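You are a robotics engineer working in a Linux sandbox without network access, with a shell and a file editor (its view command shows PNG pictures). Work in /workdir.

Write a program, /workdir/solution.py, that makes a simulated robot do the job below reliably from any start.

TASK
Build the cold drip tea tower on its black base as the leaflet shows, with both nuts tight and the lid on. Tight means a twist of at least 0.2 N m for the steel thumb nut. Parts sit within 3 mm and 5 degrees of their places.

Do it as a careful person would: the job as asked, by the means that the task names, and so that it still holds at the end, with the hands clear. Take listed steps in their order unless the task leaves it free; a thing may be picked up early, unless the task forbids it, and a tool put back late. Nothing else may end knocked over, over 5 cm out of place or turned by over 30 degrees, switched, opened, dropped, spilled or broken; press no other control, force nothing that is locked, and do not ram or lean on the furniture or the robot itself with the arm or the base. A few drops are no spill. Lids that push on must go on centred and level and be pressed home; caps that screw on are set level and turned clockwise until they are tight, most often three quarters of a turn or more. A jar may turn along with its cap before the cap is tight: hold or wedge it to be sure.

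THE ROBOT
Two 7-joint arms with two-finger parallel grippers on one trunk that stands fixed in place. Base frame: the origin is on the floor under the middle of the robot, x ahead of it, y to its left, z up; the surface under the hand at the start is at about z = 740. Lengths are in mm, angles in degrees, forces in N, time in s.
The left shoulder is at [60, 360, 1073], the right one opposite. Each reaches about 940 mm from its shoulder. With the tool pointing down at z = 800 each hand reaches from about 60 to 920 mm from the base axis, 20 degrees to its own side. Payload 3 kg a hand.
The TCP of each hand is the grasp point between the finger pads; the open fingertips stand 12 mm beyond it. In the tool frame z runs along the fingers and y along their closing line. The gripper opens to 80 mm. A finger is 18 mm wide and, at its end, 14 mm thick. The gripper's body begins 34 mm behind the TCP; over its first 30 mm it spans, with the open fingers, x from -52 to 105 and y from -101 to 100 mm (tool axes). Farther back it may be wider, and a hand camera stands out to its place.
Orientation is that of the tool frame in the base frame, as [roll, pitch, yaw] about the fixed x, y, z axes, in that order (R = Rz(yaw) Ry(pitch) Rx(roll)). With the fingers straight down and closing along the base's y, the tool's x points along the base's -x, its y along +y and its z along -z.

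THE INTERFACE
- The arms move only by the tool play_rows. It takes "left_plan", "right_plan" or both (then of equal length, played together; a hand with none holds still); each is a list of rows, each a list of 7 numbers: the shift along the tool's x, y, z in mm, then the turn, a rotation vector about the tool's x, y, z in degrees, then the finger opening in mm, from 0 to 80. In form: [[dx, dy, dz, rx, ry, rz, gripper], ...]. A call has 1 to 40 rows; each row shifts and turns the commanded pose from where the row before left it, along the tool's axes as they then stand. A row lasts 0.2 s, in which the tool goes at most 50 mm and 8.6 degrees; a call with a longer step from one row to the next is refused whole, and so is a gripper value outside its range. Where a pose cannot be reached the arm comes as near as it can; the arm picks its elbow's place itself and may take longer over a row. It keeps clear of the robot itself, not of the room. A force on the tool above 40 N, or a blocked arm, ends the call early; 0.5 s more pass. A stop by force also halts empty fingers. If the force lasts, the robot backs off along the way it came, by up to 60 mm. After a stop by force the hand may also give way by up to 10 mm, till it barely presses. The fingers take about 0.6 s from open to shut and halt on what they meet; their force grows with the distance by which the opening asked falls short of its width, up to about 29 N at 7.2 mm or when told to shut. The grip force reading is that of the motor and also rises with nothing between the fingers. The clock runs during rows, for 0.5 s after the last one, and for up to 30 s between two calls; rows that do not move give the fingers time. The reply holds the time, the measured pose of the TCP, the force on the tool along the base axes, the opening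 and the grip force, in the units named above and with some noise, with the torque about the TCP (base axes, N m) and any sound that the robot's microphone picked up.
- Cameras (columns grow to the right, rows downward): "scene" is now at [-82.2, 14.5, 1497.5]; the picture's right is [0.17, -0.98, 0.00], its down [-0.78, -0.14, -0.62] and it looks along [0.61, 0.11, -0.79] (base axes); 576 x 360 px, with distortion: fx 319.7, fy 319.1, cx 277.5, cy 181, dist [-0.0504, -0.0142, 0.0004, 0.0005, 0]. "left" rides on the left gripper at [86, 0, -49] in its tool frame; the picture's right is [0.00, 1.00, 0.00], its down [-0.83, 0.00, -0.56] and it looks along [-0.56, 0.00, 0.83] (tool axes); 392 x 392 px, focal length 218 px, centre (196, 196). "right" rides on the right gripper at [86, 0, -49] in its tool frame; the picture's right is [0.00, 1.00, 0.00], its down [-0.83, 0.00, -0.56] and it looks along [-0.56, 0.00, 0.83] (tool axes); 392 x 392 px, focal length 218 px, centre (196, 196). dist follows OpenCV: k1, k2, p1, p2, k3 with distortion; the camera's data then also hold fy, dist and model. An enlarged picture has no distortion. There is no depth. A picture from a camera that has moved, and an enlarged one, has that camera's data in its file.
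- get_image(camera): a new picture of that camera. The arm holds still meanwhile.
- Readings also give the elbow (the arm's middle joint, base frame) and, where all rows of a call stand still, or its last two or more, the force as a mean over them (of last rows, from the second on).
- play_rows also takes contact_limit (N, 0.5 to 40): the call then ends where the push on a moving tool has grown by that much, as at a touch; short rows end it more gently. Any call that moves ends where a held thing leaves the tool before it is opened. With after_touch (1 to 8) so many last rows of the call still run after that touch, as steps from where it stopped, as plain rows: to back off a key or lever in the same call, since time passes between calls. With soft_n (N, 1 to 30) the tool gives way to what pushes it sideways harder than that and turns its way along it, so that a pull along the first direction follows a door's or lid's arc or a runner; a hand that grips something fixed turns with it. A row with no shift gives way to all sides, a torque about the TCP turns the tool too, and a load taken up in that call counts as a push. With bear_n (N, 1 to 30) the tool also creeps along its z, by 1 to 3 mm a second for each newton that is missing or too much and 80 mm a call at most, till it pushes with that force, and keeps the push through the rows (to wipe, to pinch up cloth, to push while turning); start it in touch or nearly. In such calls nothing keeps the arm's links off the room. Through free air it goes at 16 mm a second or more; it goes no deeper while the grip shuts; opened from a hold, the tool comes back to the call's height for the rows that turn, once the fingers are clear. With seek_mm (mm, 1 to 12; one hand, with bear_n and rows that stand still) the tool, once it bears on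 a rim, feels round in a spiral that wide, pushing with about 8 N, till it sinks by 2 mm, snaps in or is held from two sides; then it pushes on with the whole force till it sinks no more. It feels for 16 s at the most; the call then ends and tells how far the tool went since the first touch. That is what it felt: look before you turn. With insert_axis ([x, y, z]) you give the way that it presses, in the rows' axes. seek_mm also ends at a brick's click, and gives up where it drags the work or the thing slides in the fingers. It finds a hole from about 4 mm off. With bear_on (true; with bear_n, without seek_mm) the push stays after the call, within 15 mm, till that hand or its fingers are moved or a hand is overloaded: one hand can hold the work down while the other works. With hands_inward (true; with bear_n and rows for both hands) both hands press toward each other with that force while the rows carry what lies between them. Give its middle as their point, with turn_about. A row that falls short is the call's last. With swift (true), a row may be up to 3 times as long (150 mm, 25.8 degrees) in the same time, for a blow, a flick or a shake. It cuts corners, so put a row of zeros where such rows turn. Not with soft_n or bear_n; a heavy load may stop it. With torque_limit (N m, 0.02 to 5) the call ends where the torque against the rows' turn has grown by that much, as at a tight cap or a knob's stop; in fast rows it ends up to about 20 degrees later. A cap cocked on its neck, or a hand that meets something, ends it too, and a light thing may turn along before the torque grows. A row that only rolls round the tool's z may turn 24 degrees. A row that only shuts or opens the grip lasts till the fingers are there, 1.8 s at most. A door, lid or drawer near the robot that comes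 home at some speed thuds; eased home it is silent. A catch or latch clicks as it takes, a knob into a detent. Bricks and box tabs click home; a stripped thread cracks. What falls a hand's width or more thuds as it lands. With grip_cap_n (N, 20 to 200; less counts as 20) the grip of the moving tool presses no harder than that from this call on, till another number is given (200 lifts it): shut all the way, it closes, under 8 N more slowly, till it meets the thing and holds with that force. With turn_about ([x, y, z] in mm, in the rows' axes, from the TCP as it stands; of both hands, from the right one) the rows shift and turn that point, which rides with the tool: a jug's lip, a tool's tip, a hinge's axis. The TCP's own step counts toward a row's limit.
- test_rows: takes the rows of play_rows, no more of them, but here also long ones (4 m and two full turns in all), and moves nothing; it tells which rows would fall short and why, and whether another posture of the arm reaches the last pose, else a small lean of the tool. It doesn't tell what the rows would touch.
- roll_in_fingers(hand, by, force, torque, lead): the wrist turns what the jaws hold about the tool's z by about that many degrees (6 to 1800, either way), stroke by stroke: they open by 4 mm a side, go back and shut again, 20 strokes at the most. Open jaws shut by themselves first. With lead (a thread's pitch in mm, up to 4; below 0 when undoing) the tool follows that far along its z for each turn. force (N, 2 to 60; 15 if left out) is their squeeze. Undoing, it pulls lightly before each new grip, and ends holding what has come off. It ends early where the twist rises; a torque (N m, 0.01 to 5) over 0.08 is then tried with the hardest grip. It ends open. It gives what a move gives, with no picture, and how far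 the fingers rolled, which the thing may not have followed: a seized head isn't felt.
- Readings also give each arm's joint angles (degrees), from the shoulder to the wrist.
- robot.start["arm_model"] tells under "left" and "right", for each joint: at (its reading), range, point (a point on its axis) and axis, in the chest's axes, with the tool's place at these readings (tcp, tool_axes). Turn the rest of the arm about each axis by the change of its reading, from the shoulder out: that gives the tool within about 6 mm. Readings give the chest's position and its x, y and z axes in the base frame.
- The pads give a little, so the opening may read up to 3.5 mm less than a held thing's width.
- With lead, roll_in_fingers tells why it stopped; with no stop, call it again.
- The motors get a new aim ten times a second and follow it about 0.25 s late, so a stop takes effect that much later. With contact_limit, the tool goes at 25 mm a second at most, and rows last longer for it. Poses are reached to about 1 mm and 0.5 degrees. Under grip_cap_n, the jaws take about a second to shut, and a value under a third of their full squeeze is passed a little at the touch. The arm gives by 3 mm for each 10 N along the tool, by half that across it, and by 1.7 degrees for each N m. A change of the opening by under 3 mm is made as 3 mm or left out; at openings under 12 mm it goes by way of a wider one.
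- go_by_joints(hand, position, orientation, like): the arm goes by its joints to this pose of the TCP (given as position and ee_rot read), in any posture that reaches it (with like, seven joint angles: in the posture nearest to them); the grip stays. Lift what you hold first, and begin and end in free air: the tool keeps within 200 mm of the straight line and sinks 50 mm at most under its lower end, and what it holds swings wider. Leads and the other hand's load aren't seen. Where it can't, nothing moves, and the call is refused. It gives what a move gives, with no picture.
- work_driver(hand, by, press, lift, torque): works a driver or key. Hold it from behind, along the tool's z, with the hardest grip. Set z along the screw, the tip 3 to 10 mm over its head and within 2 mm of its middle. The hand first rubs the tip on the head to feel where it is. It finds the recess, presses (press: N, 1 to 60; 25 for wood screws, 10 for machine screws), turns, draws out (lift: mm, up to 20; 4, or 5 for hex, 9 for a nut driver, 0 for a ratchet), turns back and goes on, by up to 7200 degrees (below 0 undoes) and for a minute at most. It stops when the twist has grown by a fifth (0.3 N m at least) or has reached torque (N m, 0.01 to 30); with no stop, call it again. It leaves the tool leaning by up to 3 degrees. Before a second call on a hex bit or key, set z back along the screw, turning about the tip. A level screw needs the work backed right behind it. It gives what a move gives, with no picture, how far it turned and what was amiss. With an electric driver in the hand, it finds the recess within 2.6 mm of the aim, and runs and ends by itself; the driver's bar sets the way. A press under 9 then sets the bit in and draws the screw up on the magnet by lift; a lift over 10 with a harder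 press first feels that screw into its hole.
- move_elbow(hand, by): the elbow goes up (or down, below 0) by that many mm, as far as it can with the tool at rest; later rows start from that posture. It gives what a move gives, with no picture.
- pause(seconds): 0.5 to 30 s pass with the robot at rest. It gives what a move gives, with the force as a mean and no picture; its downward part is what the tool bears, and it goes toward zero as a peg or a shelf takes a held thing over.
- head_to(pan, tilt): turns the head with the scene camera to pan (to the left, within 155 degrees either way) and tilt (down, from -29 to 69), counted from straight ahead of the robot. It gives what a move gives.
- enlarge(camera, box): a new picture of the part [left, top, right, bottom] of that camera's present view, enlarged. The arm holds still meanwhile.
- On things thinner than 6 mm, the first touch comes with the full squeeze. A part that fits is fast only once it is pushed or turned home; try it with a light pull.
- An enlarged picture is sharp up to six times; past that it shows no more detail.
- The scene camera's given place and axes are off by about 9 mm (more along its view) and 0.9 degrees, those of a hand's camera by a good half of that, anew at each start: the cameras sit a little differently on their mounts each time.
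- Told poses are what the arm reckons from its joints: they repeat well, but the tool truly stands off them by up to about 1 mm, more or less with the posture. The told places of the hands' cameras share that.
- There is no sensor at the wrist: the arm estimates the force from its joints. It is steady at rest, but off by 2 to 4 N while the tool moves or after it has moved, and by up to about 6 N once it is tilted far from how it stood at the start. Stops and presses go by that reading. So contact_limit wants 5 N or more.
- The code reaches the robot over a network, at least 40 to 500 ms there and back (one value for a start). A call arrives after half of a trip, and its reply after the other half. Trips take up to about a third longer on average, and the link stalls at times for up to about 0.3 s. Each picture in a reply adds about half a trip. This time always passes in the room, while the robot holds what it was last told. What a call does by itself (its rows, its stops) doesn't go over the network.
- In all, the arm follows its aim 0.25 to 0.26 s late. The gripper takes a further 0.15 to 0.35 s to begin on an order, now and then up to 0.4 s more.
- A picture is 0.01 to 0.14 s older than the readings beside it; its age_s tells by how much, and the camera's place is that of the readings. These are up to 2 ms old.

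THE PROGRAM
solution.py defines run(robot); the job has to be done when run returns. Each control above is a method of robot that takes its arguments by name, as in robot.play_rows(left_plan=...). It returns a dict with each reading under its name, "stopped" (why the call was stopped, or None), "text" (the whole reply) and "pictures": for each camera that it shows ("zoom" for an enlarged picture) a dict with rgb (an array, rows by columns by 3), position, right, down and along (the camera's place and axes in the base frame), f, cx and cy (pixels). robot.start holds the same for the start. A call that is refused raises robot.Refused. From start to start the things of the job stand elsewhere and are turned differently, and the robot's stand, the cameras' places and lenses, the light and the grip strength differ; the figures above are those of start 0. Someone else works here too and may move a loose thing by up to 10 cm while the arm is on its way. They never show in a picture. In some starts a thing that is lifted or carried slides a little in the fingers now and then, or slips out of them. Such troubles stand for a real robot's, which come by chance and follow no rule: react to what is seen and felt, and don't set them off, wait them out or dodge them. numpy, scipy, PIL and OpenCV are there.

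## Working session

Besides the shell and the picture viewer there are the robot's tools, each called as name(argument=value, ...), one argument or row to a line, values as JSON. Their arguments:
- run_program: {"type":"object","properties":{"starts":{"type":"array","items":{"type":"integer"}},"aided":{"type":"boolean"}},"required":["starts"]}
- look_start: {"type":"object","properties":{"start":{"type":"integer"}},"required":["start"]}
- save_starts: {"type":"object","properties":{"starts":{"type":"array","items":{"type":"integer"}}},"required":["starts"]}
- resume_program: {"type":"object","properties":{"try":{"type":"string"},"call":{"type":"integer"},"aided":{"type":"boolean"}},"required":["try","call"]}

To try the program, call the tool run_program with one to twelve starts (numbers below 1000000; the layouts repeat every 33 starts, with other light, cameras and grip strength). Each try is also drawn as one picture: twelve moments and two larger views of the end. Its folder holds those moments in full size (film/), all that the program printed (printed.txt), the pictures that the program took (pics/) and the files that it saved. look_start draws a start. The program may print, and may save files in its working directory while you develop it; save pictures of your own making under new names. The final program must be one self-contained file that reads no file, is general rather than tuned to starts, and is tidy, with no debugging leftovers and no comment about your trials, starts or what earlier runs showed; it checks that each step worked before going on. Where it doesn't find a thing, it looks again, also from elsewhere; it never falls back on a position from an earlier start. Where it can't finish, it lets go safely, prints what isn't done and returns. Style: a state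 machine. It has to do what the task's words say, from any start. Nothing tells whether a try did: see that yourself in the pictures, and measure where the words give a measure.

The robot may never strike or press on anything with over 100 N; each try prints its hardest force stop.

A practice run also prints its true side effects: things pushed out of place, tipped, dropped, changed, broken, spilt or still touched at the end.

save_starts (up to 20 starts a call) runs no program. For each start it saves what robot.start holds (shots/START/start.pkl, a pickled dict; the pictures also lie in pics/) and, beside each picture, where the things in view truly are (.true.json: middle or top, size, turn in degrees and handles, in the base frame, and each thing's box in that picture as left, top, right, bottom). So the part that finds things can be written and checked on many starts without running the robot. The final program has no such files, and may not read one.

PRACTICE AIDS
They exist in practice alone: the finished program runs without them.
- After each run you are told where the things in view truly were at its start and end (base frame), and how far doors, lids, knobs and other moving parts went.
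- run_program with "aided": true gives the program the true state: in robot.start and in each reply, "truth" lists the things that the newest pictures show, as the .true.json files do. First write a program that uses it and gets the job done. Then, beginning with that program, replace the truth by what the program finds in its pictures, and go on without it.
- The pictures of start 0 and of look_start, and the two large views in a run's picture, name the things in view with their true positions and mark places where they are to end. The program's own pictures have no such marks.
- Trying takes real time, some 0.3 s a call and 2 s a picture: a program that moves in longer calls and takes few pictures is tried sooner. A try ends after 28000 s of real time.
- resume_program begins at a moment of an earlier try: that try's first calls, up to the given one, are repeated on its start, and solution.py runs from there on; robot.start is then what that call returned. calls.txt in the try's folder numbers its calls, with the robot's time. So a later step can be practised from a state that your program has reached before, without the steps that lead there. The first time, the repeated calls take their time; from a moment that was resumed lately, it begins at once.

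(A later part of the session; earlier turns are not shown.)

```bash
cd /workdir; cat src/c_vision.py
```

```text
# ---------------------------------------------------------------------------------------------
# Pictures
# ---------------------------------------------------------------------------------------------

# A colour is a stretch in (log red/green, log blue/green) counted from the table's own colour,
# with a tolerance, and a range of log brightness counted from the table's.
COLOURS = {
    "table": ((0.0, 0.0), (0.01, -0.01), 0.035, (-0.9, 0.4)),
    "amber": ((0.56, -0.45), (0.80, -1.30), 0.12, (-1.6, 0.4)),
    "green": ((-0.28, -0.33), (-0.45, -0.50), 0.12, (-1.4, 0.3)),
    "blue": ((-0.12, 0.25), (-0.34, 0.42), 0.09, (-1.2, 0.4)),
    "walnut": ((0.20, 0.01), (0.50, -0.28), 0.08, (-1.3, 0.1)),
    "pale": ((0.14, -0.17), (0.23, -0.38), 0.055, (-0.35, 0.8)),
    "brass": ((0.08, -0.15), (0.35, -1.10), 0.11, (-1.3, 1.0)),
    "steel": ((0.075, 0.04), (0.0, 0.18), 0.035, (-0.5, 1.2)),
    "paper": ((0.075, 0.03), (0.11, 0.02), 0.04, (-0.5, 0.8)),
    "black": ((0.05, 0.10), (0.12, 0.03), 0.06, (-2.5, -0.45)),
}
TABLE_TINT = (0.01, -0.19)

Marks = namedtuple("Marks", "points planes noise worth")


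def sample(image, pixels):
    """The image at pixel coordinates (whose whole numbers are pixel corners); 0 outside it."""
    flat = (pixels.reshape(-1, 2) - 0.5).astype(np.float32)
    padded = np.zeros((len(flat) // 256 + 1, 256, 2), np.float32)
    padded.reshape(-1, 2)[:len(flat)] = flat
    values = cv2.remap(image, padded, None, cv2.INTER_LINEAR, borderMode=cv2.BORDER_CONSTANT)
    return values.reshape(-1, *image.shape[2:])[:len(flat)].reshape(*pixels.shape[:-1], *image.shape[2:])


class Camera:
    """A camera's calibration: how its true pose and colours differ from the told ones."""

    def __init__(self):
        self.mount = np.eye(4)      # the true pose in the frame of the told one
        self.offsets = []           # of the told pose from the one that the tool's readings give
        self.tints = [TABLE_TINT]
        self.glare = []             # of each picture, the share that is blown out to white

    @property
    def dazzled(self):
        return sum(self.glare) > 0.15 * len(self.glare)

    def nominal_pose(self, told):
        if not self.offsets:
            return told
        offset = np.median(self.offsets, axis=0)
        return pose_of(told[:3, 3] - offset[:3], rotation(-offset[3:]) @ told[:3, :3])


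class View:
    """One picture, with its geometry, its colours and its edges."""

    def __init__(self, picture, camera):
        self.rgb, self.camera = picture["rgb"], camera
        axes = np.array([picture["right"], picture["down"], picture["along"]], float).T
        self.told = pose_of(picture["position"], Rotation.from_matrix(axes).as_matrix())
        self.focal = np.array([picture["f"], picture.get("fy", picture["f"])])
        self.centre = np.array([picture["cx"], picture["cy"]])
        self.radial = picture.get("dist", (0, 0))[:2]
        self.size = np.array(self.rgb.shape[1::-1])
        self.riders = []            # bodies that ride with the camera, in its nominal frame
        self.cache = {}
        camera.glare.append(np.mean(self.rgb >= 250))
        self.place()

    def place(self):
        self.nominal = self.camera.nominal_pose(self.told)
        self.pose = self.nominal @ self.camera.mount
        self.eye = self.pose[:3, 3]

    def blockers(self, bodies):
        return [Body(body.shape, self.nominal @ body.pose) for body in self.riders] + list(bodies)

    def project(self, points):
        local = (points - self.eye) @ self.pose[:3, :3]
        flat = local[..., :2] / np.maximum(local[..., 2:], 1.0)
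        if any(self.radial):
            square = np.minimum((flat ** 2).sum(-1, keepdims=True), 2.0)
            flat = flat * (1 + self.radial[0] * square + self.radial[1] * square ** 2)
        return np.clip(self.centre + self.focal * flat, -2e4, 2e4)

    def contains(self, pixels, border=0.0):
        return ((pixels > border) & (pixels < self.size - border)).all(-1)

    def grain(self, points):
        """The width of a pixel at these points."""
        return (points - self.eye) @ self.pose[:3, 2] / self.focal[0]

    def tones(self):
        """Tint and brightness of each pixel, counted from those of the table."""
        logs = np.log(cv2.GaussianBlur(self.rgb.astype(np.float32), (0, 0), 0.8) + 4)
        tones = np.dstack([logs[..., 0] - logs[..., 1], logs[..., 2] - logs[..., 1], logs.mean(2)])
        pixels = tones[::3, ::3].reshape(-1, 3)
        pixels = pixels[pixels[:, 2] > 4.2]
        known = self.camera.tints[1:]
        tint = np.median(known or self.camera.tints, axis=0)
        if len(known) < 3:
            near = pixels[length(pixels[:, :2] - tint) < 0.11]
            greenest = near[near[:, 0] <= np.percentile(near[:, 0], 30)] if len(near) > 50 else near
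            tint = np.median(greenest[:, :2], axis=0) if len(greenest) else tint
        for _ in range(4):
            table = pixels[length(pixels[:, :2] - tint) < 0.03]
            if len(table) < 0.08 * self.size.prod() / 9:
                return tones - np.float32([*np.median(known or self.camera.tints, axis=0), 4.8])
            tint = table[:, :2].mean(0)
        self.camera.tints.append(tint)
        return tones - np.float32([*tint, np.median(table[:, 2])])

    def colour(self, name):
        """For each pixel, from 0 to 1, how well it has that colour."""
        if name not in self.cache:
            light = self.tones[..., 2]
            if name == "hole":
                self.cache[name] = np.clip((cv2.dilate(light, np.ones((9, 9))) - light - 0.3) / 0.6, 0, 1)
            elif name == "edge":
                self.cache[name] = np.clip(length(np.dstack(self.slopes(0.9))) / 8 - 0.5, 0, 1)
            else:
                start, end, tolerance, (darkest, brightest) = COLOURS[name]
                tint, along = self.tones[..., :2] - start, np.subtract(end, start)
                share = np.clip(tint @ along / (along @ along), 0, 1)
                miss = length(tint - share[..., None] * along) / tolerance
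                miss += np.maximum(0, np.maximum(darkest - light, light - brightest)) / 0.15
                self.cache[name] = np.exp(-miss ** 3 / 2).astype(np.float32)
        return self.cache[name]

    def slopes(self, blur):
        """The three channels' gradients along the picture's x and y."""
        smooth = cv2.GaussianBlur(self.rgb.astype(np.float32), (0, 0), blur)
        return [cv2.Sobel(smooth, cv2.CV_32F, dx, 1 - dx, scale=blur / 8) for dx in (1, 0)]

    def directions(self, blur):
        """For each pixel, the edge's direction as a doubled angle, weighted from 0 to 1."""
        gx, gy = self.slopes(max(0.7, blur / 2))
        xx, yy, xy = (gx * gx).sum(2), (gy * gy).sum(2), (gx * gy).sum(2)
        doubled = np.dstack([xx - yy, 2 * xy]) / (xx + yy + 9.0)[..., None]
        return cv2.GaussianBlur(doubled, (0, 0), max(0.5, blur / 2))

    def outline(self, body, others):
        """The body's edge points that this picture should show, with their normals in it."""
        points, tangents = outline_of(body, self.eye, self.blockers(others))
        pixels = self.project(points)
        seen = self.contains(pixels, 3)
        along = unit(self.project(points[seen] + 0.01 * tangents[seen]) - pixels[seen])
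        return points[seen], np.stack([-along[:, 1], along[:, 0]], 1)

    def share(self, body, others):
        """How much of the body's outline this picture should show, from 0 to 1."""
        if not self.contains(self.project(body.pose[:3, 3]), -100):
            return 0.0
        return len(self.outline(body, others)[0]) / len(outline_of(body, self.eye, [])[0])

    def marks(self, body, others, reach):
        """The picture's edges within reach of the body's outline, and how many were looked for.

        Each mark is a point of the body and the plane through the eye, in the camera's axes,
        in which the picture shows it.  Marks are worth more where few edges run their way.
        """
        points, normals = self.outline(body, others)
        if len(points) < 5:
            return Marks(np.zeros((0, 3)), np.zeros((0, 3)), np.zeros(0), np.zeros(0)), 0
        if "slopes" not in self.cache:
            self.cache["slopes"] = self.slopes(0.9)
        grain, pixels = self.grain(points), self.project(points)
        width = np.maximum(reach / grain, 1.5)[:, None]
        steps = np.linspace(-1.3, 1.3, 2 * int(min(width.max() * 2, 40)) + 5)
        probes = pixels[:, None] + (width * steps)[..., None] * normals[:, None]
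        gx, gy = (sample(image, probes) for image in self.cache["slopes"])
        nx, ny = normals[:, None, :1], normals[:, None, 1:]
        across, along = length(gx * nx + gy * ny), length(gy * nx - gx * ny)
        peak = (across[:, 1:-1] >= across[:, 2:]) & (across[:, 1:-1] > across[:, :-2])
        peak &= (across > 1.5 * along + 1.2)[:, 1:-1]
        merit = peak * np.sqrt(across[:, 1:-1]) * np.exp(-0.5 * steps[1:-1] ** 2)
        rows, best = np.arange(len(points)), merit.argmax(1) + 1
        a, b, c = (across[rows, best + shift] for shift in (-1, 0, 1))
        fine = np.clip(0.5 * (a - c) / np.minimum(a - 2 * b + c, -1e-6), -1, 1)
        found = pixels + normals * width * (steps[best] + fine * (steps[1] - steps[0]))[:, None]
        rays = (found - self.centre) / self.focal
        planes = unit(np.column_stack([normals, -(normals * rays).sum(1)]))
        good = (merit.max(1) > 0) & self.contains(found, 2)
        noise = np.hypot(0.3 * grain, 0.08) * np.sqrt(1 + 16 / np.maximum(b, 1) ** 2)
        spread = normals.T @ normals / len(points) + 0.05 * np.eye(2)
        worth = (normals @ np.linalg.inv(spread) * normals).sum(1)
        own = apply(inverse(body.pose), points)
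        return Marks(own[good], planes[good], noise[good], 0.55 * worth[good]), len(points)

    def free_mask(self, others):
        """1 where none of the other bodies covers the picture."""
        mask = np.ones(self.rgb.shape[:2], np.float32)
        for body in self.blockers(others):
            for hull in body.shape.hulls:
                corners = apply(body.pose, hull)
                corners = corners[self.grain(corners) > 0.02]
                if len(corners) > 2:
                    cv2.fillConvexPoly(mask, cv2.convexHull(self.project(corners).astype(np.int32)), 0.0)
        return cv2.erode(mask, np.ones((7, 7)))


# ---------------------------------------------------------------------------------------------
# Measuring a thing by its outline
# ---------------------------------------------------------------------------------------------

Fit = namedtuple("Fit", "pose quality")
Sighting = namedtuple("Sighting", "view marks weight")


def misses(marks, view, pose):
    """How far each mark's point lies off its plane, and how that changes as the body moves."""
    planes = marks.planes @ view.pose[:3, :3].T
    miss = ((apply(pose, marks.points) - view.eye) * planes).sum(1)
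    local = planes @ pose[:3, :3]
    return miss, np.hstack([local, np.radians(np.cross(marks.points, local))])


def trust(marks, miss, reach):
    """The marks' weights: stray ones count little, and neighbours share their errors."""
    scale = np.maximum(reach / 3, 1.5 * marks.noise)
    return 1 / (marks.noise ** 2 * (1 + (miss / scale) ** 2) ** 2 * 4)


def refine(views, body, others, slack, reaches=(2.0, 1.2, 0.7), prior=None):
    """Fits a body's pose to the pictures.

    slack is a 6 x 6 matrix whose columns are the motions, in the body's own axes, by which it
    is likely to be off the prior pose.  The quality is the share of its outline that was seen.
    """
    prior = body.pose if prior is None else prior
    pose = body.pose
    for reach in reaches:
        found = [view.marks(Body(body.shape, pose), others, reach) for view in views]
        for _ in range(4):
            away = inverse(prior) @ pose
            state = np.linalg.pinv(slack) @ np.r_[away[:3, 3], rotation_vector(away[:3, :3])]
            normal, pull = np.eye(6), -state
            for view, (marks, _) in zip(views, found):
                miss, change = misses(marks, view, pose)
                change, weight = change @ slack, trust(marks, miss, reach)
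                normal += change.T @ (change * weight[:, None])
                pull -= change.T @ (miss * weight)
            pose = pose @ motion(slack @ np.linalg.solve(normal, pull))
    hits = sum(marks.worth[abs(misses(marks, view, pose)[0]) < 0.25 + 2 * marks.noise].sum()
               for view, (marks, _) in zip(views, found))
    return Fit(pose, hits / max(30, sum(count for _, count in found)))


def search(views, shape, poses, offsets, others, step):
    """The poses, moved by the offsets, at which the outline matches: the best first, and no two alike."""
    fields = []
    for view in views:
        grain = view.grain(poses[0][:3, 3])
        fields.append(view.directions(min(12.0, 0.7 * step / max(grain, 0.01))))
    scores = np.zeros((len(poses), len(offsets)))
    for pose, total in zip(poses, scores):
        count = 0
        for view, field in zip(views, fields):
            points, normals = view.outline(Body(shape, pose), others)
            stride = len(points) // 160 + 1
            points, (nx, ny) = points[::stride], normals[::stride].T
            if len(points):
                seen = sample(field, view.project(points + offsets[:, None]))
                total += seen[..., 0] @ (nx * nx - ny * ny) + seen[..., 1] @ (2 * nx * ny)
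                count += len(points)
        total /= max(count, 20)
    while scores.max() > -np.inf:
        turn, shift = np.unravel_index(scores.argmax(), scores.shape)
        yield shifted(poses[turn], offsets[shift])
        alike = [apart(pose, poses[turn])[1] < 20 for pose in poses]
        scores[np.ix_(alike, length(offsets - offsets[shift]) < 3.1 * step)] = -np.inf


def resting_slack(shape, pose, side=5.0, height=0.4, turn=3.0, tilt=0.03):
    """The slack of a thing that rests on something level."""
    to_own = np.kron(np.eye(2), pose[:3, :3].T)
    turns = shape.symmetry is not None or posture(pose) == 1
    return to_own @ np.diag([side, side, height, tilt, tilt, turn if turns else 0.0])


def best_resting(views, shape, poses, others, reach, step, **slack):
    """The best fit of a resting shape within reach of any of the poses.

    The shadows and highlights of one that lies look much like its outline, so several are compared.
    """
    offsets = grid(span(reach, step), span(reach, step), [0])
    count = max(16 // len(views), 2) if posture(poses[0]) == 1 else 1
    fits = [refine(views, Body(shape, rough), others, resting_slack(shape, rough, **slack),
                   (1.6 * step, 1.1 * step, 0.7))
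            for rough in itertools.islice(search(views, shape, poses, offsets, others, step), count)]
    return max(fits, key=lambda fit: fit.quality)


def measure(views, body, others, reach=6.0, turn=6.0):
    """Looks for a resting body within reach of where it is thought to be, and measures it."""
    shape, pose = body
    if posture(pose) == 1 or shape.symmetry in (180, 360):
        yaws = span(turn, 1.5)
    else:
        yaws = span((shape.symmetry or 0) / 2, 5.0)
    poses = [turned_by(pose, yaw) for yaw in yaws]
    return best_resting(views, shape, poses, others, reach, max(1.0, reach / 9))


def shown(views, body, others, share=0.6):
    """Whether one of the pictures should show that share of the body's outline."""
    return any(view.share(body, others) > share for view in views)


def clearest(views, body, others, count):
    """The pictures that show most of the body, and show it largest."""
    merits = [view.share(body, others) ** 2 / max(view.grain(body.pose[:3, 3]), 0.2) for view in views]
    return [views[index] for index in np.argsort(merits)[::-1][:count] if merits[index] > 0]


def measure_fallen(views, shape, point, others, reach=27.0):
    """For each way in which the shape can rest, its best fit near the point."""
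    views, fits = clearest(views, Body(shape, frame(point)), others, 4), []
    step = min(3.0, max(shape.radius / 15, reach / 18))
    for angle in shape.leans if views else ():
        lies = 0 < angle < 180
        yaws = np.arange(0, 180, 7.5) if lies or shape.symmetry == 180 else [0.0]
        for flip in (0, 180) if lies else (0,):
            poses = [frame(point, flip + yaw) @ shape.resting(angle) for yaw in yaws]
            rough = best_resting(views, shape, poses, others, reach, step).pose
            fits.append(measure(views, Body(shape, rough), others, 4.0))
    return [fit for fit in fits if shown(views, Body(shape, fit.pose), others)
            and overlap(Body(shape, fit.pose), others) < shape.radius / 3]


def measure_propped(views, shape, point, others):
    """The fit, if there is one, of a round shape that has one end on the table and one on another body."""
    poses = [frame((*point[:2], TABLE), yaw) @ shape.resting(angle)
             for angle in range(20, 165, 8) for yaw in range(0, 360, 8)]
    fit = best_resting(views, shape, poses, others, 18.0, 2.0, height=0.7, tilt=3.0)
    return [fit] if abs(overlap(Body(shape, fit.pose), others)) < 4 else []


def measure_held(view, load):
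    """Measures the pose, in the tool's frame, of a body in the fingers; it may have slid."""
    shape, held = load
    turn, offset = held[:3, :3].T, held[:3, 3]
    to_own = np.block([[turn, turn @ np.radians(np.cross(np.eye(3), offset)).T], [0 * turn, turn]])

    def fitted(pose, slide):
        slack = to_own @ np.diag([slide, 0.5, slide, 0.4, slide, 0.6])
        return refine([view], Body(shape, pose), [], slack, (1.8, 1.1, 0.7))

    best = fitted(view.tool @ held, 0.6)
    for aside, swing, step in ((5, 12, 1.0), (16, 64, 1.5)):
        offsets = grid(span(aside, step), [0], np.arange(-aside, 14 + aside, step)) @ view.tool[:3, :3].T
        poses = [view.tool @ frame(pitch=pitch) @ held for pitch in span(swing, 3 * step)]
        fit = fitted(next(search([view], shape, poses, offsets, [], step)), 3.0)
        best = fit if fit.quality > best.quality + 0.06 else best
        if best.quality > 0.6:
            break
    return Fit(inverse(view.tool) @ best.pose, best.quality)


def colour_match(views, body, others=()):
    """How well the body's own colours show where it is thought to be, from 0 to 1."""
    total, weights = 0.0, 1e-6
    for view in views:
        mask = view.free_mask(others)
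        for colour, points, weight in body.shape.patches:
            if colour != "hole" and (weight > 0) != (colour == "table"):
                pixels = view.project(apply(body.pose, points))
                free = sample(mask, pixels)
                total += weight * (sample(view.colour(colour), pixels) * free).mean()
                weights += max(weight, 0) * free.mean()
    return total / weights


def bareness(views, body, others):
    """From -1 to 1, how much of what shows around a body is bare table."""
    shape, total, seen = body.shape, 0.0, 0.0
    ring = disc(shape.radius + 14, TABLE, shape.radius + 2) + apply(body.pose, shape.middle) * [1, 1, 0]
    for view in clearest(views, body, others, 4):
        pixels = view.project(ring)
        free = sample(view.free_mask([body, *others]), pixels)
        total += ((2 * sample(view.colour("table"), pixels) - 1) * free).mean()
        seen += free.mean()
    return total / max(seen, 0.3)


def sight_base(view, guess, reach):
    """Fits the bare base to one picture of a camera whose mount is not yet known."""
    poses = [guess @ frame(yaw=yaw) for yaw in span(6, 2.0)]
    offsets = grid(span(reach, 2.5), span(reach, 2.5), span(10, 5.0))
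    pose = next(search([view], ROUGH_BASE, poses, offsets, [], 2.5))
    slack = np.diag([8.0, 8.0, 8.0, 1.0, 1.0, 3.0])
    pose = refine([view], Body(ROUGH_BASE, pose), [], slack, (6.0, 4.0, 2.5)).pose
    fit = refine([view], Body(SHAPES["base"], pose), [], slack, (2.0, 1.2, 0.8))
    marks = view.marks(Body(SHAPES["base"], fit.pose), [], 0.8)[0]
    return fit, Sighting(view, marks, trust(marks, misses(marks, view, fit.pose)[0], 0.8))


def calibrate(camera, sightings, base):
    """Finds the camera's mount from its sightings of the base.

    Returns the base's pose, and the median miss in the sighting that agrees least.
    """
    spread = np.array([8.0, 8.0, 8.0, 0.8, 0.8, 0.8, 50.0, 50.0, 10.0])
    for _ in range(6):
        state = np.r_[camera.mount[:3, 3], rotation_vector(camera.mount[:3, :3]), 0, 0, 0]
        normal, pull, worst = np.diag(spread ** -2), -state / spread ** 2, 0.0
        for view, marks, weight in sightings:
            view.place()
            miss, change = misses(marks, view, base)
            local = apply(inverse(view.pose) @ base, marks.points)
            own = -np.hstack([marks.planes, np.radians(np.cross(local, marks.planes))])
            # The arm's own error differs a little from view to view; it is solved for and dropped.
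            columns = np.hstack([own, change[:, [0, 1, 5]], own * [0.25, 0.25, 0.25, 0.04, 0.04, 0.04]])
            block, side = columns.T @ (columns * weight[:, None]), -columns.T @ (miss * weight)
            gain = block[:9, 9:] @ np.linalg.inv(block[9:, 9:] + np.eye(6))
            normal += block[:9, :9] - gain @ block[9:, :9]
            pull += side[:9] - gain @ side[9:]
            worst = max(worst, float(np.median(abs(miss))))
        step = np.linalg.solve(normal, pull)
        camera.mount = camera.mount @ motion(step[:6])
        base = base @ frame((step[6], step[7], 0), step[8])
    return base, worst


# ---------------------------------------------------------------------------------------------
# Finding things by their colours
# ---------------------------------------------------------------------------------------------

class Chart:
    """The colours that some pictures show at each height over a stretch of the table."""

    def __init__(self, views, others, low=(170, -560), high=(1080, 640), cell=2.0):
        self.views, self.cell, self.low = views, cell, np.array(low, float)
        xs, ys = np.arange(low[0], high[0], cell), np.arange(low[1], high[1], cell)
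        self.cells = grid(xs, ys).reshape(len(xs), len(ys), 2)
        self.masks = [view.free_mask(others) for view in views]
        self.layers = {}

    def layer(self, colour, height):
        if (colour, height) not in self.layers:
            points = np.dstack([self.cells, np.full(self.cells.shape[:2], TABLE + height)])
            total = 0.0
            for view, mask in zip(self.views, self.masks):
                total += sample(np.dstack([view.colour(colour) * mask, mask]), view.project(points))
            self.layers[colour, height] = total[..., 0] / np.maximum(total[..., 1], 0.5)
        return self.layers[colour, height]

    def scores(self, patches):
        score = 0.0
        for colour, points, weight in patches:
            half = int(abs(points[:, :2]).max() / self.cell) + 1
            kernel = np.zeros((2 * half + 1, 2 * half + 1), np.float32)
            np.add.at(kernel, tuple(np.rint(points[:, :2] / self.cell).astype(int).T + half), 1 / len(points))
            layer = self.layer(colour, int(round(points[:, 2].mean() / 2)) * 2)
            score += weight * cv2.filter2D(layer, -1, kernel, borderType=cv2.BORDER_CONSTANT)
        return score / sum(weight for _, _, weight in patches if weight > 0)

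    def peaks(self, score, count, allowed, least):
        """The indices of the best few cells that lie apart from each other."""
        score = np.where(allowed(self.cells), score, -1) if allowed else score.copy()
        for _ in range(count):
            index = np.unravel_index(score.argmax(), score.shape)
            if score[index] > least:
                yield index
            score[length(self.cells - self.cells[index]) < 30] = -1

    def candidates(self, shape, count, allowed=None):
        """The places where the colours of the standing shape match best, as fits."""
        yaws = np.arange(0, shape.symmetry, 6.0) if (shape.symmetry or 0) > 30 else [0.0]
        scores = np.dstack([self.scores([(colour, apply(frame(yaw=yaw), points), weight)
                                         for colour, points, weight in shape.patches]) for yaw in yaws])
        return [Fit(frame([*self.cells[index], TABLE], yaws[scores[index].argmax()]), scores[index].max())
                for index in self.peaks(scores.max(2), count, allowed, 0.15)]

    def blobs(self, shape, count, allowed=None):
        """The points of the table where the shape's colour shows, with bare table around it."""
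        height = min(shape.middle[2], abs(shape.corners[:, 0]).max()) * 0.7
        inside = self.scores([(shape.colour, disc(0.7 * shape.radius, height), 1.0)])
        around = self.scores([("table", disc(shape.radius + 25, height, shape.radius + 10), 1.0)])
        return [np.array([*self.cells[index], TABLE])
                for index in self.peaks(inside * (0.1 + around), count, allowed, 0.03)]
```

```bash
cd /workdir; cat src/d_arm.py
```

```text
# ---------------------------------------------------------------------------------------------
# The arms
# ---------------------------------------------------------------------------------------------

CAMERA_MOUNT = frame((86.0, 0.0, -49.2), yaw=90.0, roll=-34.17)
CAMERA_FOCAL, CAMERA_SIZE = 218.3, 392
ELBOW_STRAIGHT = 27.0
TOUCH = 6.0                 # the force, in N, that counts as a touch
ROOM = 22.0                 # the gap that a travelling arm keeps where it can
SELF_MARGIN = 30.0
# Spheres that cover the forearm: how far back from the wrist, how far aside, and the radius.
FOREARM = ((0, -8, 50), (0, 25, 50), (0, 60, 51), (0, 92, 50), (45, 92, 48), (90, 85, 46), (135, 70, 48),
           (175, 40, 58), (215, 15, 62), (255, 0, 62), (300, 0, 62), (345, 0, 62))

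Leg = namedtuple("Leg", "stops gap")


class Chain:
    """An arm's joints: which poses it reaches, and where its links then are."""

    def __init__(self, start, side):
        model = start["arm_model"][side]
        chest = pose_of(start["chest position"], np.transpose(start["chest axes"]))
        self.points = apply(chest, model["point"])
        self.axes = unit(np.array(model["axis"]) @ chest[:3, :3].T)
        self.tool = chest @ pose_of(model["tcp"], np.transpose(model["tool_axes"]))
        self.at, self.limits = np.array(model["at"]), np.array(model["range"], float)
        self.limits[3, 0] = ELBOW_STRAIGHT + 3
        self.shoulder, self.sense = self.points[0], np.sign(self.axes[0, 2])
        self.middle_twist = -self.sense * self.limits[6].mean()

    def forward(self, joints):
        """The tool's poses, and each joint's point and axis."""
        turn, shift = np.tile(np.eye(3), (len(joints), 1, 1)), np.zeros((len(joints), 3))
        points, axes = [], []
        for point, axis, angle in zip(self.points, self.axes, (joints - self.at).T):
            points.append(turn @ point + shift)
            axes.append(turn @ axis)
            turn = turn @ rotation(angle[:, None] * axis)
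            shift = points[-1] - turn @ point
        return pose_of(shift, turn) @ self.tool, np.stack(points, 1), np.stack(axes, 1)

    def coordinates(self, poses):
        """Tool poses as bearing, radius and height from the shoulder, wrist twist and two leans."""
        offset = poses[:, :3, 3] - self.shoulder
        azimuth = np.degrees(np.arctan2(offset[:, 1], offset[:, 0]))
        turn = poses[:, :3, :3] @ POINTING_DOWN[:3, :3].T
        leans = unit(np.cross(turn[:, 2], UP)) * np.degrees(np.arccos(np.clip(turn[:, 2, 2:], -1, 1)))
        level = turn @ rotation(-leans)
        yaw = np.degrees(np.arctan2(level[:, 1, 0], level[:, 0, 0]))
        twist = self.middle_twist + wrapped(yaw - azimuth - self.middle_twist)
        return np.column_stack([azimuth, length(offset[:, :2]), poses[:, 2, 3], twist, leans[:, :2]])

    def poses(self, coordinates):
        azimuth, radius, z, twist, lean_x, lean_y = np.transpose(coordinates)
        x = self.shoulder[0] + radius * np.cos(np.radians(azimuth))
        y = self.shoulder[1] + radius * np.sin(np.radians(azimuth))
        turn = rotation((azimuth + twist)[:, None] * UP) @ rotation(np.column_stack([lean_x, lean_y, 0 * z]))
        return pose_of(np.column_stack([x, y, z]), turn @ POINTING_DOWN[:3, :3])

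    def between(self, first, last, pace):
        """Tool poses, one for each row, that lead from one pose to another and come to rest."""
        start, end = self.coordinates(np.array([first, last]))
        change = end - start
        way = length(np.array([np.radians(change[0]) * max(start[1], end[1]), change[1], change[2]]))
        turn = abs(change[0] + change[3]) + length(change[4:])
        count = int(1.5 * max(way / pace, turn / 8)) + 1
        time = np.minimum(np.arange(1, count + 2)[:, None] / count, 1)
        return self.poses(start + time ** 2 * (3 - 2 * time) * change)

    def solve(self, poses):
        """Joint angles with the elbow up, and how far they are from their limits (below 0: beyond)."""
        coordinates, free = self.coordinates(poses), [0, 1, 3, 4, 5, 6]
        joints = np.tile([0.0, 10.0, 0.0, 110.0, 0.0, 60.0, 0.0], (len(poses), 1))
        joints[:, 0], joints[:, 6] = self.sense * coordinates[:, 0], -self.sense * coordinates[:, 3]
        for _ in range(16):
            tools, points, axes = self.forward(joints)
            turn = rotation_vector(poses[:, :3, :3] @ tools[:, :3, :3].transpose(0, 2, 1))
            error = np.hstack([poses[:, :3, 3] - tools[:, :3, 3], 200 * np.radians(turn)])
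            change = np.concatenate([np.cross(axes, tools[:, None, :3, 3] - points), 200 * axes], 2)[:, free]
            normal = change @ change.transpose(0, 2, 1) + 20 * np.eye(6)
            step = np.degrees(np.linalg.solve(normal, change @ error[..., None])[..., 0])
            joints[:, free] += step / np.maximum(1, abs(step).max(1, keepdims=True) / 25)
            joints[:, 3] = np.maximum(joints[:, 3], ELBOW_STRAIGHT + 2)
        ease = np.minimum(joints - self.limits[:, 0], self.limits[:, 1] - joints).min(1)
        return joints, np.where(length(error) < 1, ease, -length(error))

    def spheres(self, joints):
        """The tool's poses, and spheres (x, y, z, radius) that cover the arm from elbow to wrist."""
        tools, points, axes = self.forward(joints)
        elbow, wrist, inwards = points[:, 3], points[:, 4], self.sense * axes[:, 5]
        forearm = unit(axes[:, 4] * np.sign(((elbow - wrist) * axes[:, 4]).sum(1, keepdims=True)))
        balls = [(wrist + back * forearm + aside * inwards, radius) for back, aside, radius in FOREARM]
        balls += [(elbow, 85)] + [(tools[:, :3, 3] - back * tools[:, :3, 2], 48) for back in (180, 210, 245)]
        balls.append(((balls[0][0] + balls[-2][0]) / 2, 48))
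        balls = [np.column_stack([centre, np.full(len(centre), radius)]) for centre, radius in balls]
        return tools, np.stack(balls, 1)

    def cloud(self, joints):
        """The arm and its hand in one posture, with the margin by which the other arm keeps off."""
        tools, balls = self.spheres(joints[None])
        column = [[*self.shoulder - drop * UP, 125] for drop in range(-70, 350, 70)]
        return np.vstack([balls[0], cloud_of([Body(PALM, tools[0])]), column]) + [0, 0, 0, SELF_MARGIN]

    def gaps(self, joints, cloud, opening, load=None):
        """For each posture, the least gap to the cloud and, but for the fingers, to the table."""
        gaps = []
        for pose, balls in zip(*self.spheres(joints)):
            local = apply(inverse(pose), cloud[:, :3])
            near = length(local - [0, 0, -50]) < 220 + cloud[:, 3]
            local, radii = local[near], cloud[near, 3]
            high = cloud[cloud[:, 2] + cloud[:, 3] > balls[:, 2].min() - 120]
            found = [lowest(pose, PALM.corners) - TABLE, PALM.distance(local) - radii,
                     finger_shape(round(opening)).distance(local) - radii,
                     length(high[:, None, :3] - balls[:, :3]) - high[:, 3:] - balls[:, 3]]
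            if load:
                found += [load.shape.distance(apply(inverse(load.pose), local)) - radii,
                          lowest(pose, corners_of(load)) - TABLE]
            gaps.append(min(values.min(initial=60) for values in found))
        return np.array(gaps)


class Arm:
    """One arm with its gripper and its camera."""

    def __init__(self, robot, side):
        self.robot, self.side = robot, side
        self.chain, self.camera = Chain(robot.start, side), Camera()
        self.outwards = np.sign(self.chain.shoulder[1])
        self.home = tool_pose((340, 525 * self.outwards, 1220), 0)
        self.stowed = self.chain.cloud(self.chain.solve(self.home[None])[0][0])
        self.opening = 80.0         # the commanded opening
        self.load = None            # the held body, in the tool's frame
        self.read(robot.start)
        self.aim = self.pose        # the commanded pose, from which rows are counted

    def read(self, reply):
        self.reply, self.stopped = reply, reply.get("stopped")
        self.pose = frame(reply[self.side + "_position"], *reply[self.side + "_ee_rot"][::-1])
        self.width = reply[self.side + "_gripper_width"]
        self.joints = np.array(reply[self.side + "_joint angles"])

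    def check_load(self):
        if self.load and (self.width < self.opening + 3 or "left the tool" in (self.stopped or "")):
            self.load = None
            raise Trouble("the part has left the fingers")

    @property
    def held(self):
        """The held body where it now is."""
        return Body(self.load.shape, self.pose @ self.load.pose)

    def corners(self):
        """Of the hand and its load, in the tool's frame."""
        loads = [corners_of(self.load)] if self.load else []
        return np.vstack([PALM.corners, finger_shape(round(self.width)).corners, *loads])

    # ----- short moves, by rows

    def play(self, poses, **options):
        """Plays a row for each pose, and tells whether all of them ran."""
        for first in range(0, len(poses), 40):
            rows, aim = [], self.aim
            for pose in poses[first:first + 40]:
                step, aim = inverse(aim) @ pose, pose
                rows.append(np.r_[step[:3, 3], rotation_vector(step[:3, :3]), self.opening].tolist())
            self.read(self.robot.play_rows(**{self.side + "_plan": rows}, **options))
            distance, angle = apart(aim, self.pose)
            self.aim = self.pose if self.stopped or distance > 3 or angle > 1 else aim
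            self.check_load()
            if self.stopped or distance > 15 or angle > 5:
                return False
        return True

    def refresh(self):
        """Takes new readings; they tell whether the load is still there."""
        self.play([self.aim])

    def glide(self, goal, pace, **options):
        return self.play(self.chain.between(self.aim, goal, pace), **options)

    def go(self, goal, pace=40.0):
        if not self.glide(goal, pace):
            raise Trouble(f"the {self.side} arm was stopped ({self.stopped or 'out of reach'})")

    def rise(self, way, pace=25.0):
        self.go(shifted(self.aim, way * UP), pace)

    def steer(self, goal, point=(0, 0, 0), tolerance=0.4, tries=4):
        """Corrects the pose in small steps till a point that rides on the tool is where it belongs."""
        for attempt in range(tries):
            error = apply(goal, point) - apply(self.pose, point)
            turn = rotation_vector(goal[:3, :3] @ self.pose[:3, :3].T)
            if length(error * [1, 1, 0.3]) < tolerance and length(turn) < 1.1 * tolerance:
                break
            gain = 0.9 if attempt == 0 and length(error) > 1.5 else 0.6
            axes = rotation(gain * turn * (length(turn) > 0.5 * tolerance)) @ self.aim[:3, :3]
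            nearer = pose_of(apply(self.aim, point) + gain * error - axes @ point, axes)
            if not self.glide(nearer, 4.0, contact_limit=TOUCH):
                break

    def lower(self, stretches, limit=TOUCH, up=UP):
        """Goes down by stretches of (way, way in a row), and tells whether it touched something."""
        steps = [way / np.ceil(way / pace) for way, pace in stretches if way > 0
                 for _ in range(int(np.ceil(way / pace)))]
        return not self.play([shifted(self.aim, -way * up) for way in np.cumsum(steps)], contact_limit=limit)

    def feel_in(self):
        """Feels around under a light push till the load sinks on."""
        self.play([self.aim] * 2, bear_n=TOUCH, seek_mm=2.0)
        self.aim = self.pose

    # ----- long moves, by the joints

    def leg(self, start, end, cloud, floor=0.0, first=None):
        """The stops between two sets of coordinates, and the least gap on the way through them."""
        change = abs(end - start)
        count = int(max(change[0] / 50, change[1:3].max() / 260, length(change[4:]) / 55)) + 2
        poses = self.chain.poses(np.linspace(start, end, count))
        joints, ease = self.chain.solve(poses)
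        if first is not None:
            joints[0], ease[0] = first, 0
        if ease.min() < 0:
            return Leg([], -np.inf)
        path = np.vstack([np.linspace(a, b, int(max(abs(b - a) / [2, 2, 2, 2, 5, 5, 8])) + 2)
                          for a, b in zip(joints, joints[1:])])
        if lowest(self.chain.forward(path)[0], self.corners()).min() < floor:
            return Leg([], -np.inf)
        gaps = self.chain.gaps(path, cloud, self.width, self.load)
        # A leg out of a tight place is as good as it can be if it gets no tighter.
        gap = ROOM if not floor and gaps.min() > gaps[0] - 1 else gaps.min()
        return Leg(list(zip(poses, joints)), min(gap, ROOM))

    def exits(self, place, height, cloud, first=None):
        """The two best legs from a place up to a height, each with the coordinates of its end."""
        twists = place[3], np.clip(place[3], self.chain.middle_twist - 145, self.chain.middle_twist + 145)
        ends = [(place[0], np.clip(place[1], 330, radius), height, twist, *share * place[4:].round(1))
                for twist, share, radius in itertools.product(twists, (1, 0), (900, 740, 620, 500))]
        legs = [(self.leg(place, end, cloud, first=first), end) for end in np.array([*dict.fromkeys(ends)])]
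        return sorted((entry for entry in legs if entry[0].gap > 3), key=lambda entry: -entry[0].gap)[:2]

    def route(self, goal, cloud, floor):
        """The stops of the lowest way to the goal that is in reach and has room all along."""
        start, end = self.chain.coordinates(np.array([self.pose, goal]))
        best = Leg([], 3.0)
        for height in max(start[2], end[2]) + np.array([0, 40, 80, 130, 190, 260, 340]):
            exits = self.exits(start, height, cloud, self.joints), self.exits(end, height, cloud)
            for (up, over_start), (down, over_end) in itertools.product(*exits):
                over = self.leg(over_start, over_end, cloud, floor)
                gap = min(up.gap, over.gap, down.gap)
                if gap > best.gap:
                    best = Leg(up.stops[1:] + over.stops[1:] + down.stops[-2::-1], gap)
                if best.gap >= ROOM:
                    return best.stops
        if not best.stops:
            raise Trouble(f"the {self.side} arm has no free way")
        return best.stops

    def travel(self, goal, cloud, floor):
        """Goes to the goal; on the level part of the way, hand and load stay over the floor."""
        for pose, joints in self.route(goal, cloud, floor):
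            if max(apart(self.aim, pose)) > 1.5:
                self.swing(pose, joints)

    def swing(self, pose, joints, splits=3):
        """Goes to the pose by the joints; a way that the robot refuses is asked for in halves."""
        angles = Rotation.from_matrix(pose[:3, :3]).as_euler("xyz", degrees=True)
        try:
            self.read(self.robot.go_by_joints(hand=self.side, position=pose[:3, 3].tolist(),
                                              orientation=angles.tolist(), like=joints.tolist()))
        except self.robot.Refused:
            if not splits:
                raise
            halfway = (self.joints + joints) / 2
            self.swing(self.chain.forward(halfway[None])[0][0], halfway, splits - 1)
            self.swing(pose, joints, splits - 1)
            return
        arrived = not self.stopped and apart(self.pose, pose)[0] < 5
        self.aim = pose if arrived else self.pose
        self.check_load()
        if not arrived:
            raise Trouble(f"the {self.side} arm was stopped on its way ({self.stopped})")

    # ----- the fingers and the camera

    def set_fingers(self, opening):
        self.opening = float(np.clip(opening, 0, 80))
        self.refresh()

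    def take(self, load, grip):
        """Shuts the fingers on a body, and tells whether they hold it."""
        self.set_fingers(grip.width + 0.5)
        self.set_fingers(0 if grip.rough else grip.width - 12)
        held = self.width > 3 if grip.rough else -7 < self.width - grip.width < 3
        self.load = load if held else None
        return held

    def let_go(self, opening):
        self.load = None
        self.set_fingers(min(opening, self.width + 3.5))
        self.set_fingers(opening)

    def screw(self, torque, pitch):
        """Turns on what the fingers hold, and tells whether it has got that tight."""
        self.load = None
        self.read(self.robot.roll_in_fingers(hand=self.side, by=1800, force=15, torque=torque, lead=pitch))
        self.aim, self.opening = self.pose, self.width
        return "torque asked for" in (self.stopped or "")

    def unwind(self):
        """Rolls the hand where it is till its wrist is well inside its range."""
        twist, sense = self.joints[6], np.sign(self.chain.axes[6] @ self.chain.tool[:3, 2])
        turn = sense * (np.clip(twist, *self.chain.limits[6] + [70, -70]) - twist)
        self.play([self.aim @ frame(yaw=yaw) for yaw in np.linspace(0, turn, int(abs(turn) / 7) + 2)[1:]])

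    def frame_around(self, points):
        """The part of the camera's picture that just holds the points; None for all of it."""
        local = apply(inverse(self.pose @ CAMERA_MOUNT @ self.camera.mount), points)
        pixels = CAMERA_SIZE / 2 + CAMERA_FOCAL * local[:, :2] / np.maximum(local[:, 2:], 1)
        pixels = np.clip(pixels, 0, CAMERA_SIZE)
        side = int(np.clip(1.1 * np.ptp(pixels, axis=0).max() + 8, 66, CAMERA_SIZE))
        left, top = np.clip((pixels.min(0) + pixels.max(0) - side) / 2, 0, CAMERA_SIZE - side).astype(int)
        return (left, top, left + side, top + side) if side < 0.9 * CAMERA_SIZE else None

    def look(self, box=None):
        """A picture from the hand's camera, or of a part of its view."""
        if box is None:
            picture = self.robot.get_image(camera=self.side)["pictures"][self.side]
        else:
            picture = self.robot.enlarge(camera=self.side, box=[*map(int, box)])["pictures"]["zoom"]
        view, expected = View(picture, self.camera), self.pose @ CAMERA_MOUNT
        self.camera.offsets.append(np.r_[view.told[:3, 3] - expected[:3, 3],
                                         rotation_vector(view.told[:3, :3] @ expected[:3, :3].T)])
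        view.place()
        view.tool = view.nominal @ inverse(CAMERA_MOUNT)
        hand = (HOUSING, finger_shape(round(self.width)))
        view.riders = [Body(shape, inverse(CAMERA_MOUNT)) for shape in hand]
        return view

    def look_at(self, *bodies):
        return self.look(self.frame_around(corners_of(*bodies)))
```

```bash
cd /workdir; cat src/e_scene.py
```

```text
# ---------------------------------------------------------------------------------------------
# The things on the table
# ---------------------------------------------------------------------------------------------

# A part goes into its support at x along it.  Its foot meets the support at the height "entry"
# and comes to rest at the height "seat", where it is pressed with "press" N.  The fingertips
# have to stay over the height "rim".  Heights are counted from the support's foot.
Step = namedtuple("Step", "part support x entry seat press rim", defaults=(TOUCH, 0.0))
NUT_SEAT = UPPER_SHOULDER + SHELF_THICKNESS
STEPS = (
    Step("flask", "base", 0.0, RING_TOP, PLATE_TOP),
    Step("dark shelf", "base", 0.0, UPPER_SHOULDER, LOWER_SHOULDER),
    Step("green glass", "dark shelf", 0.0, SHELF_THICKNESS, SHELF_THICKNESS - SPIGOT),
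    Step("sieve", "green glass", 0.0, GREEN_HEIGHT, GREEN_FLOOR, rim=GREEN_HEIGHT),
    Step("pale shelf", "base", 0.0, POST_TOP, UPPER_SHOULDER),
    Step("first nut", "base", -POST_X, POST_TOP, NUT_SEAT),
    Step("second nut", "base", POST_X, POST_TOP, NUT_SEAT),
    Step("blue glass", "pale shelf", 0.0, SHELF_THICKNESS, SHELF_THICKNESS - SPIGOT),
    Step("lid", "blue glass", 0.0, BLUE_HEIGHT, BLUE_HEIGHT - LID_PLUG, press=12.0),
)
# The plainest parts are looked for first, so that the others cannot be mistaken for them.
SEARCH_ORDER = ("blue glass", "green glass", "flask", "pale shelf", "dark shelf", "lid", "sieve",
                "first nut", "second nut")
WORK_AREA = ((170, -520), (1040, 560))
SEEN = 0.5                  # the least match of a thing that counts as seen


def kind(name):
    return name.split()[-1]


def away_from(points, shape, fits):
    """The fits that do not have the shape's middle at one of the points."""
    return [fit for fit in fits if all(length(apply(fit.pose, shape.middle) - at) > 12 for at in points)]


class Scene:
    """Where the things are thought to be."""

    def __init__(self):
        self.places = {}            # the pose of each thing that has been found and is not held
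        self.built = []             # the parts that are in the tower and have been checked
        self.table = None           # the outline of the table top
        self.disturbed = False      # whether parts may have fallen over
        self.mistakes = []          # points where the next part was not, though it had seemed so

    def body(self, name):
        return Body(SHAPES[name], self.places[name])

    def middle(self, name):
        return apply(self.places[name], SHAPES[name].middle)

    def bodies(self, *left_out):
        return [self.body(name) for name in self.places if name not in left_out]

    def tower(self):
        return [self.body(name) for name in ["base", *self.built]]

    def over_base(self, point, margin=0.0):
        return (abs(apply(inverse(self.places["base"]), point)[:2]) < np.add((90, 60), margin)).all()

    def tower_top(self):
        return corners_of(*(body for body in self.bodies() if self.over_base(body.pose[:3, 3])))[:, 2].max()

    def seat(self, step, height=None):
        """A part's pose in the middle of its support, or at a height over it."""
        return self.places[step.support] @ frame((step.x, 0, step.seat if height is None else height))

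    def place(self, step):
        """The point where a part's foot belongs, however its support sits in the tower."""
        return np.r_[apply(self.places["base"], (step.x, 0, 0))[:2], self.seat(step)[2, 3]]

    def in_seat(self, step, pose):
        """Whether a part at that pose has entered its seat."""
        foot = inverse(self.seat(step, step.entry)) @ pose
        return length(foot[:2, 3]) < 4 and step.seat - step.entry - 4 < foot[2, 3] < -2 and lean(foot) < 10

    def put(self, name, pose):
        """Notes a thing's pose; the whole tower goes along with any of its parts."""
        old = self.places.get(name, pose)
        pose = SHAPES[name].aligned(pose, old)
        if name == "base" or name in self.built:
            turn = bearing(pose[:3, 0]) - bearing(old[:3, 0]) if SHAPES[name].symmetry == 180 else 0.0
            change = frame((*pose[:2, 3], 0), turn) @ frame((*-old[:2, 3], 0))
            for member in {"base", *self.built} & set(self.places):
                self.places[member] = change @ self.places[member]
        if name not in self.places or name not in ("base", *self.built):
            self.places[name] = pose

    def target(self, name):
        """The shape by which a thing is measured, and the bodies that may hide it."""
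        if name == "base":
            return Tower(self.tower()), self.bodies("base", *self.built)
        return SHAPES[name], self.bodies(name)

    def accept(self, name, views, fits, held=()):
        """Notes the fit that matches best, if it matches well enough, and tells whether it does."""
        shape, others = self.target(name)
        twins = [self.middle(other) for other in self.places if other != name and kind(other) == kind(name)]
        fits = away_from(twins, shape, fits)
        bodies = [Body(shape, fit.pose) for fit in fits]
        matches = np.array([fit.quality for fit in fits])
        for index in np.flatnonzero(matches > SEEN - 0.2):
            matches[index] += 0.2 * colour_match(views, bodies[index], [*others, *held])
            if shape.colour == "edge":      # steel mirrors the table, which blurs its outline
                matches[index] += 0.15 * bareness(views, bodies[index], [*others, *held])
        if matches.max(initial=0) < SEEN:
            return False
        # Of two outlines that both match, the longer one explains more of the picture.
        sizes = [np.mean([len(outline_of(body, view.eye, [])[0]) for view in views]) for body in bodies]
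        self.put(name, fits[np.argmax((matches - SEEN) * sizes)].pose)
        return True

    def find_table(self, views):
        chart = Chart(views, self.bodies(), cell=8.0)
        seen = cv2.morphologyEx(np.uint8(chart.layer("table", 0) > 0.5), cv2.MORPH_OPEN, np.ones((5, 5)))
        things = [body.pose[:2, 3] for body in self.bodies()]
        self.table = cv2.convexHull(np.float32([*chart.cells[seen > 0], *things]))

    def on_table(self, point, margin):
        return cv2.pointPolygonTest(self.table, (float(point[0]), float(point[1])), True) > margin

    def find_leaflet(self, views):
        others = self.bodies("leaflet")
        for rough in Chart(views, others, cell=4.0).candidates(SHAPES["leaflet"], 1):
            if rough.quality > 0.4:
                leaflet = Body(SHAPES["leaflet"], rough.pose)
                self.places["leaflet"] = measure(views, leaflet, others, reach=45.0, turn=7.0).pose

    def find(self, name, views, around=None, fallen=False, reach=150.0):
        """Looks for a thing on the table, everywhere or around a point, standing or also fallen."""
        shape, others = self.target(name)
        low, high = WORK_AREA if around is None else (around[:2] - reach - 120, around[:2] + reach + 120)
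        allowed = None if around is None else lambda cells: length(cells - around[:2]) < reach
        chart = Chart(views, others, low, high)
        standing = [(measure(views, Body(shape, rough.pose), others, reach=9.0), rough.quality)
                    for rough in chart.candidates(shape, 5, allowed)]
        standing = [(fit.quality + colours, fit) for fit, colours in standing if fit.quality > SEEN - 0.15]
        fits = [max(standing, key=lambda entry: entry[0])[1]] if standing else []
        if fallen:
            for point in chart.blobs(shape, 10 if shape.colour == "edge" else 3, allowed):
                fits += measure_fallen(views, shape, point, others) if self.on_table(point, -10) else []
            fits = [fit for fit in fits if self.on_table(apply(fit.pose, shape.middle), 0)]
        return self.accept(name, views, away_from(self.mistakes, shape, fits))

    def find_all(self, step, views):
        """Looks for every thing whose place is not known, and tells whether all of them are known now."""
        if self.disturbed:
            self.locate("base", views)
            for name in self.review(views):
                del self.places[name]
        if "leaflet" not in self.places:
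            self.find_leaflet(views)
        for name in SEARCH_ORDER:
            if name not in self.places:
                self.find(name, views, fallen=self.disturbed)
        if self.disturbed and step.part not in self.places and not self.find_in_tower(step, views):
            self.find_on_top(step.part, views)
        self.find_table(views)
        return len(self.places) == len(SHAPES)

    def find_on_top(self, name, views):
        """Looks for a part on the base plate and on the shelves."""
        (shape, others), fits = self.target(name), []
        for board in (body for body in others if body.shape.symmetry == 180):
            x, y, top = board.shape.boxes[0][1]
            for spot in grid((-0.7 * x, 0, 0.7 * x), (-y / 2, y / 2) if y > 36 else [0], [top]):
                fits += measure_fallen(views, shape, apply(board.pose, spot), others, 36.0)
        return self.accept(name, views, away_from(self.mistakes, shape, fits))

    def find_in_tower(self, step, views):
        """Looks for a part in its seat, or caught on the way into it."""
        shape, others = self.target(step.part)
        seated = measure(views, Body(shape, self.seat(step)), others, 3.0, 2.0)
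        offsets = grid(span(3, 1.5), span(3, 1.5), np.arange(0, step.entry - step.seat + 4, 1.5))
        rough = next(search(views, shape, [seated.pose], offsets, others, 1.5))
        slack = resting_slack(shape, rough, side=1.0, height=3.0, tilt=3.0)
        caught = refine(views, Body(shape, rough), others, slack)
        return self.accept(step.part, views, [caught if caught.quality > seated.quality + 0.1 else seated])

    def confirm(self, name, views, held=()):
        """Measures a thing where it is thought to be, and tells whether it is there."""
        shape, others = self.target(name)
        fit = measure(views, Body(shape, self.places[name]), [*others, *held], 12.0)
        return self.accept(name, views, [fit], held)

    def inspect(self, name, views):
        """Decides anew in which way a part rests where it is."""
        (shape, others), body = self.target(name), self.body(name)
        point = np.r_[self.middle(name)[:2], lowest(body.pose, shape.corners)]
        fits = [measure(views, body, others), *measure_fallen(views, shape, point, others, 18.0)]
        if len(shape.leans) > 1 and point[2] < TABLE + PLATE_TOP + 5 and overlap(body, others) > -10:
            fits += measure_propped(views, shape, point, others)
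        return self.accept(name, views, fits)

    def locate(self, name, views, held=()):
        """Measures a thing; if it has been moved, looks around for it."""
        return self.confirm(name, views, held) or self.find(name, views, self.places[name][:3, 3])

    def review(self, views, held=()):
        """Locates the parts for later steps that the pictures show well, and names those that are gone."""
        gone = []
        for name in (step.part for step in STEPS[len(self.built) + 1:] if step.part in self.places):
            known = self.body(name)
            if shown(views, known, [*self.bodies(name), *held]):
                doubt = min(length(view.eye - known.pose[:3, 3]) for view in views) / 30
                if not self.locate(name, views, held):
                    gone.append(name)
                elif length(corners_of(self.body(name)) - corners_of(known)).max() < doubt:
                    self.places[name] = known.pose
        return gone

    def adjust(self, name, views, held):
        """Corrects a thing's pose by what little of it the pictures show; tells whether it is there."""
        body = self.body(name)
        slack = resting_slack(*body, side=0.8, height=0.2, turn=0.15)
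        fit = refine(views, body, [*self.bodies(name), *held], slack, (1.6, 1.1, 0.7))
        if fit.quality > 0.4:
            self.put(name, fit.pose)
        return fit.quality > 0.4
```

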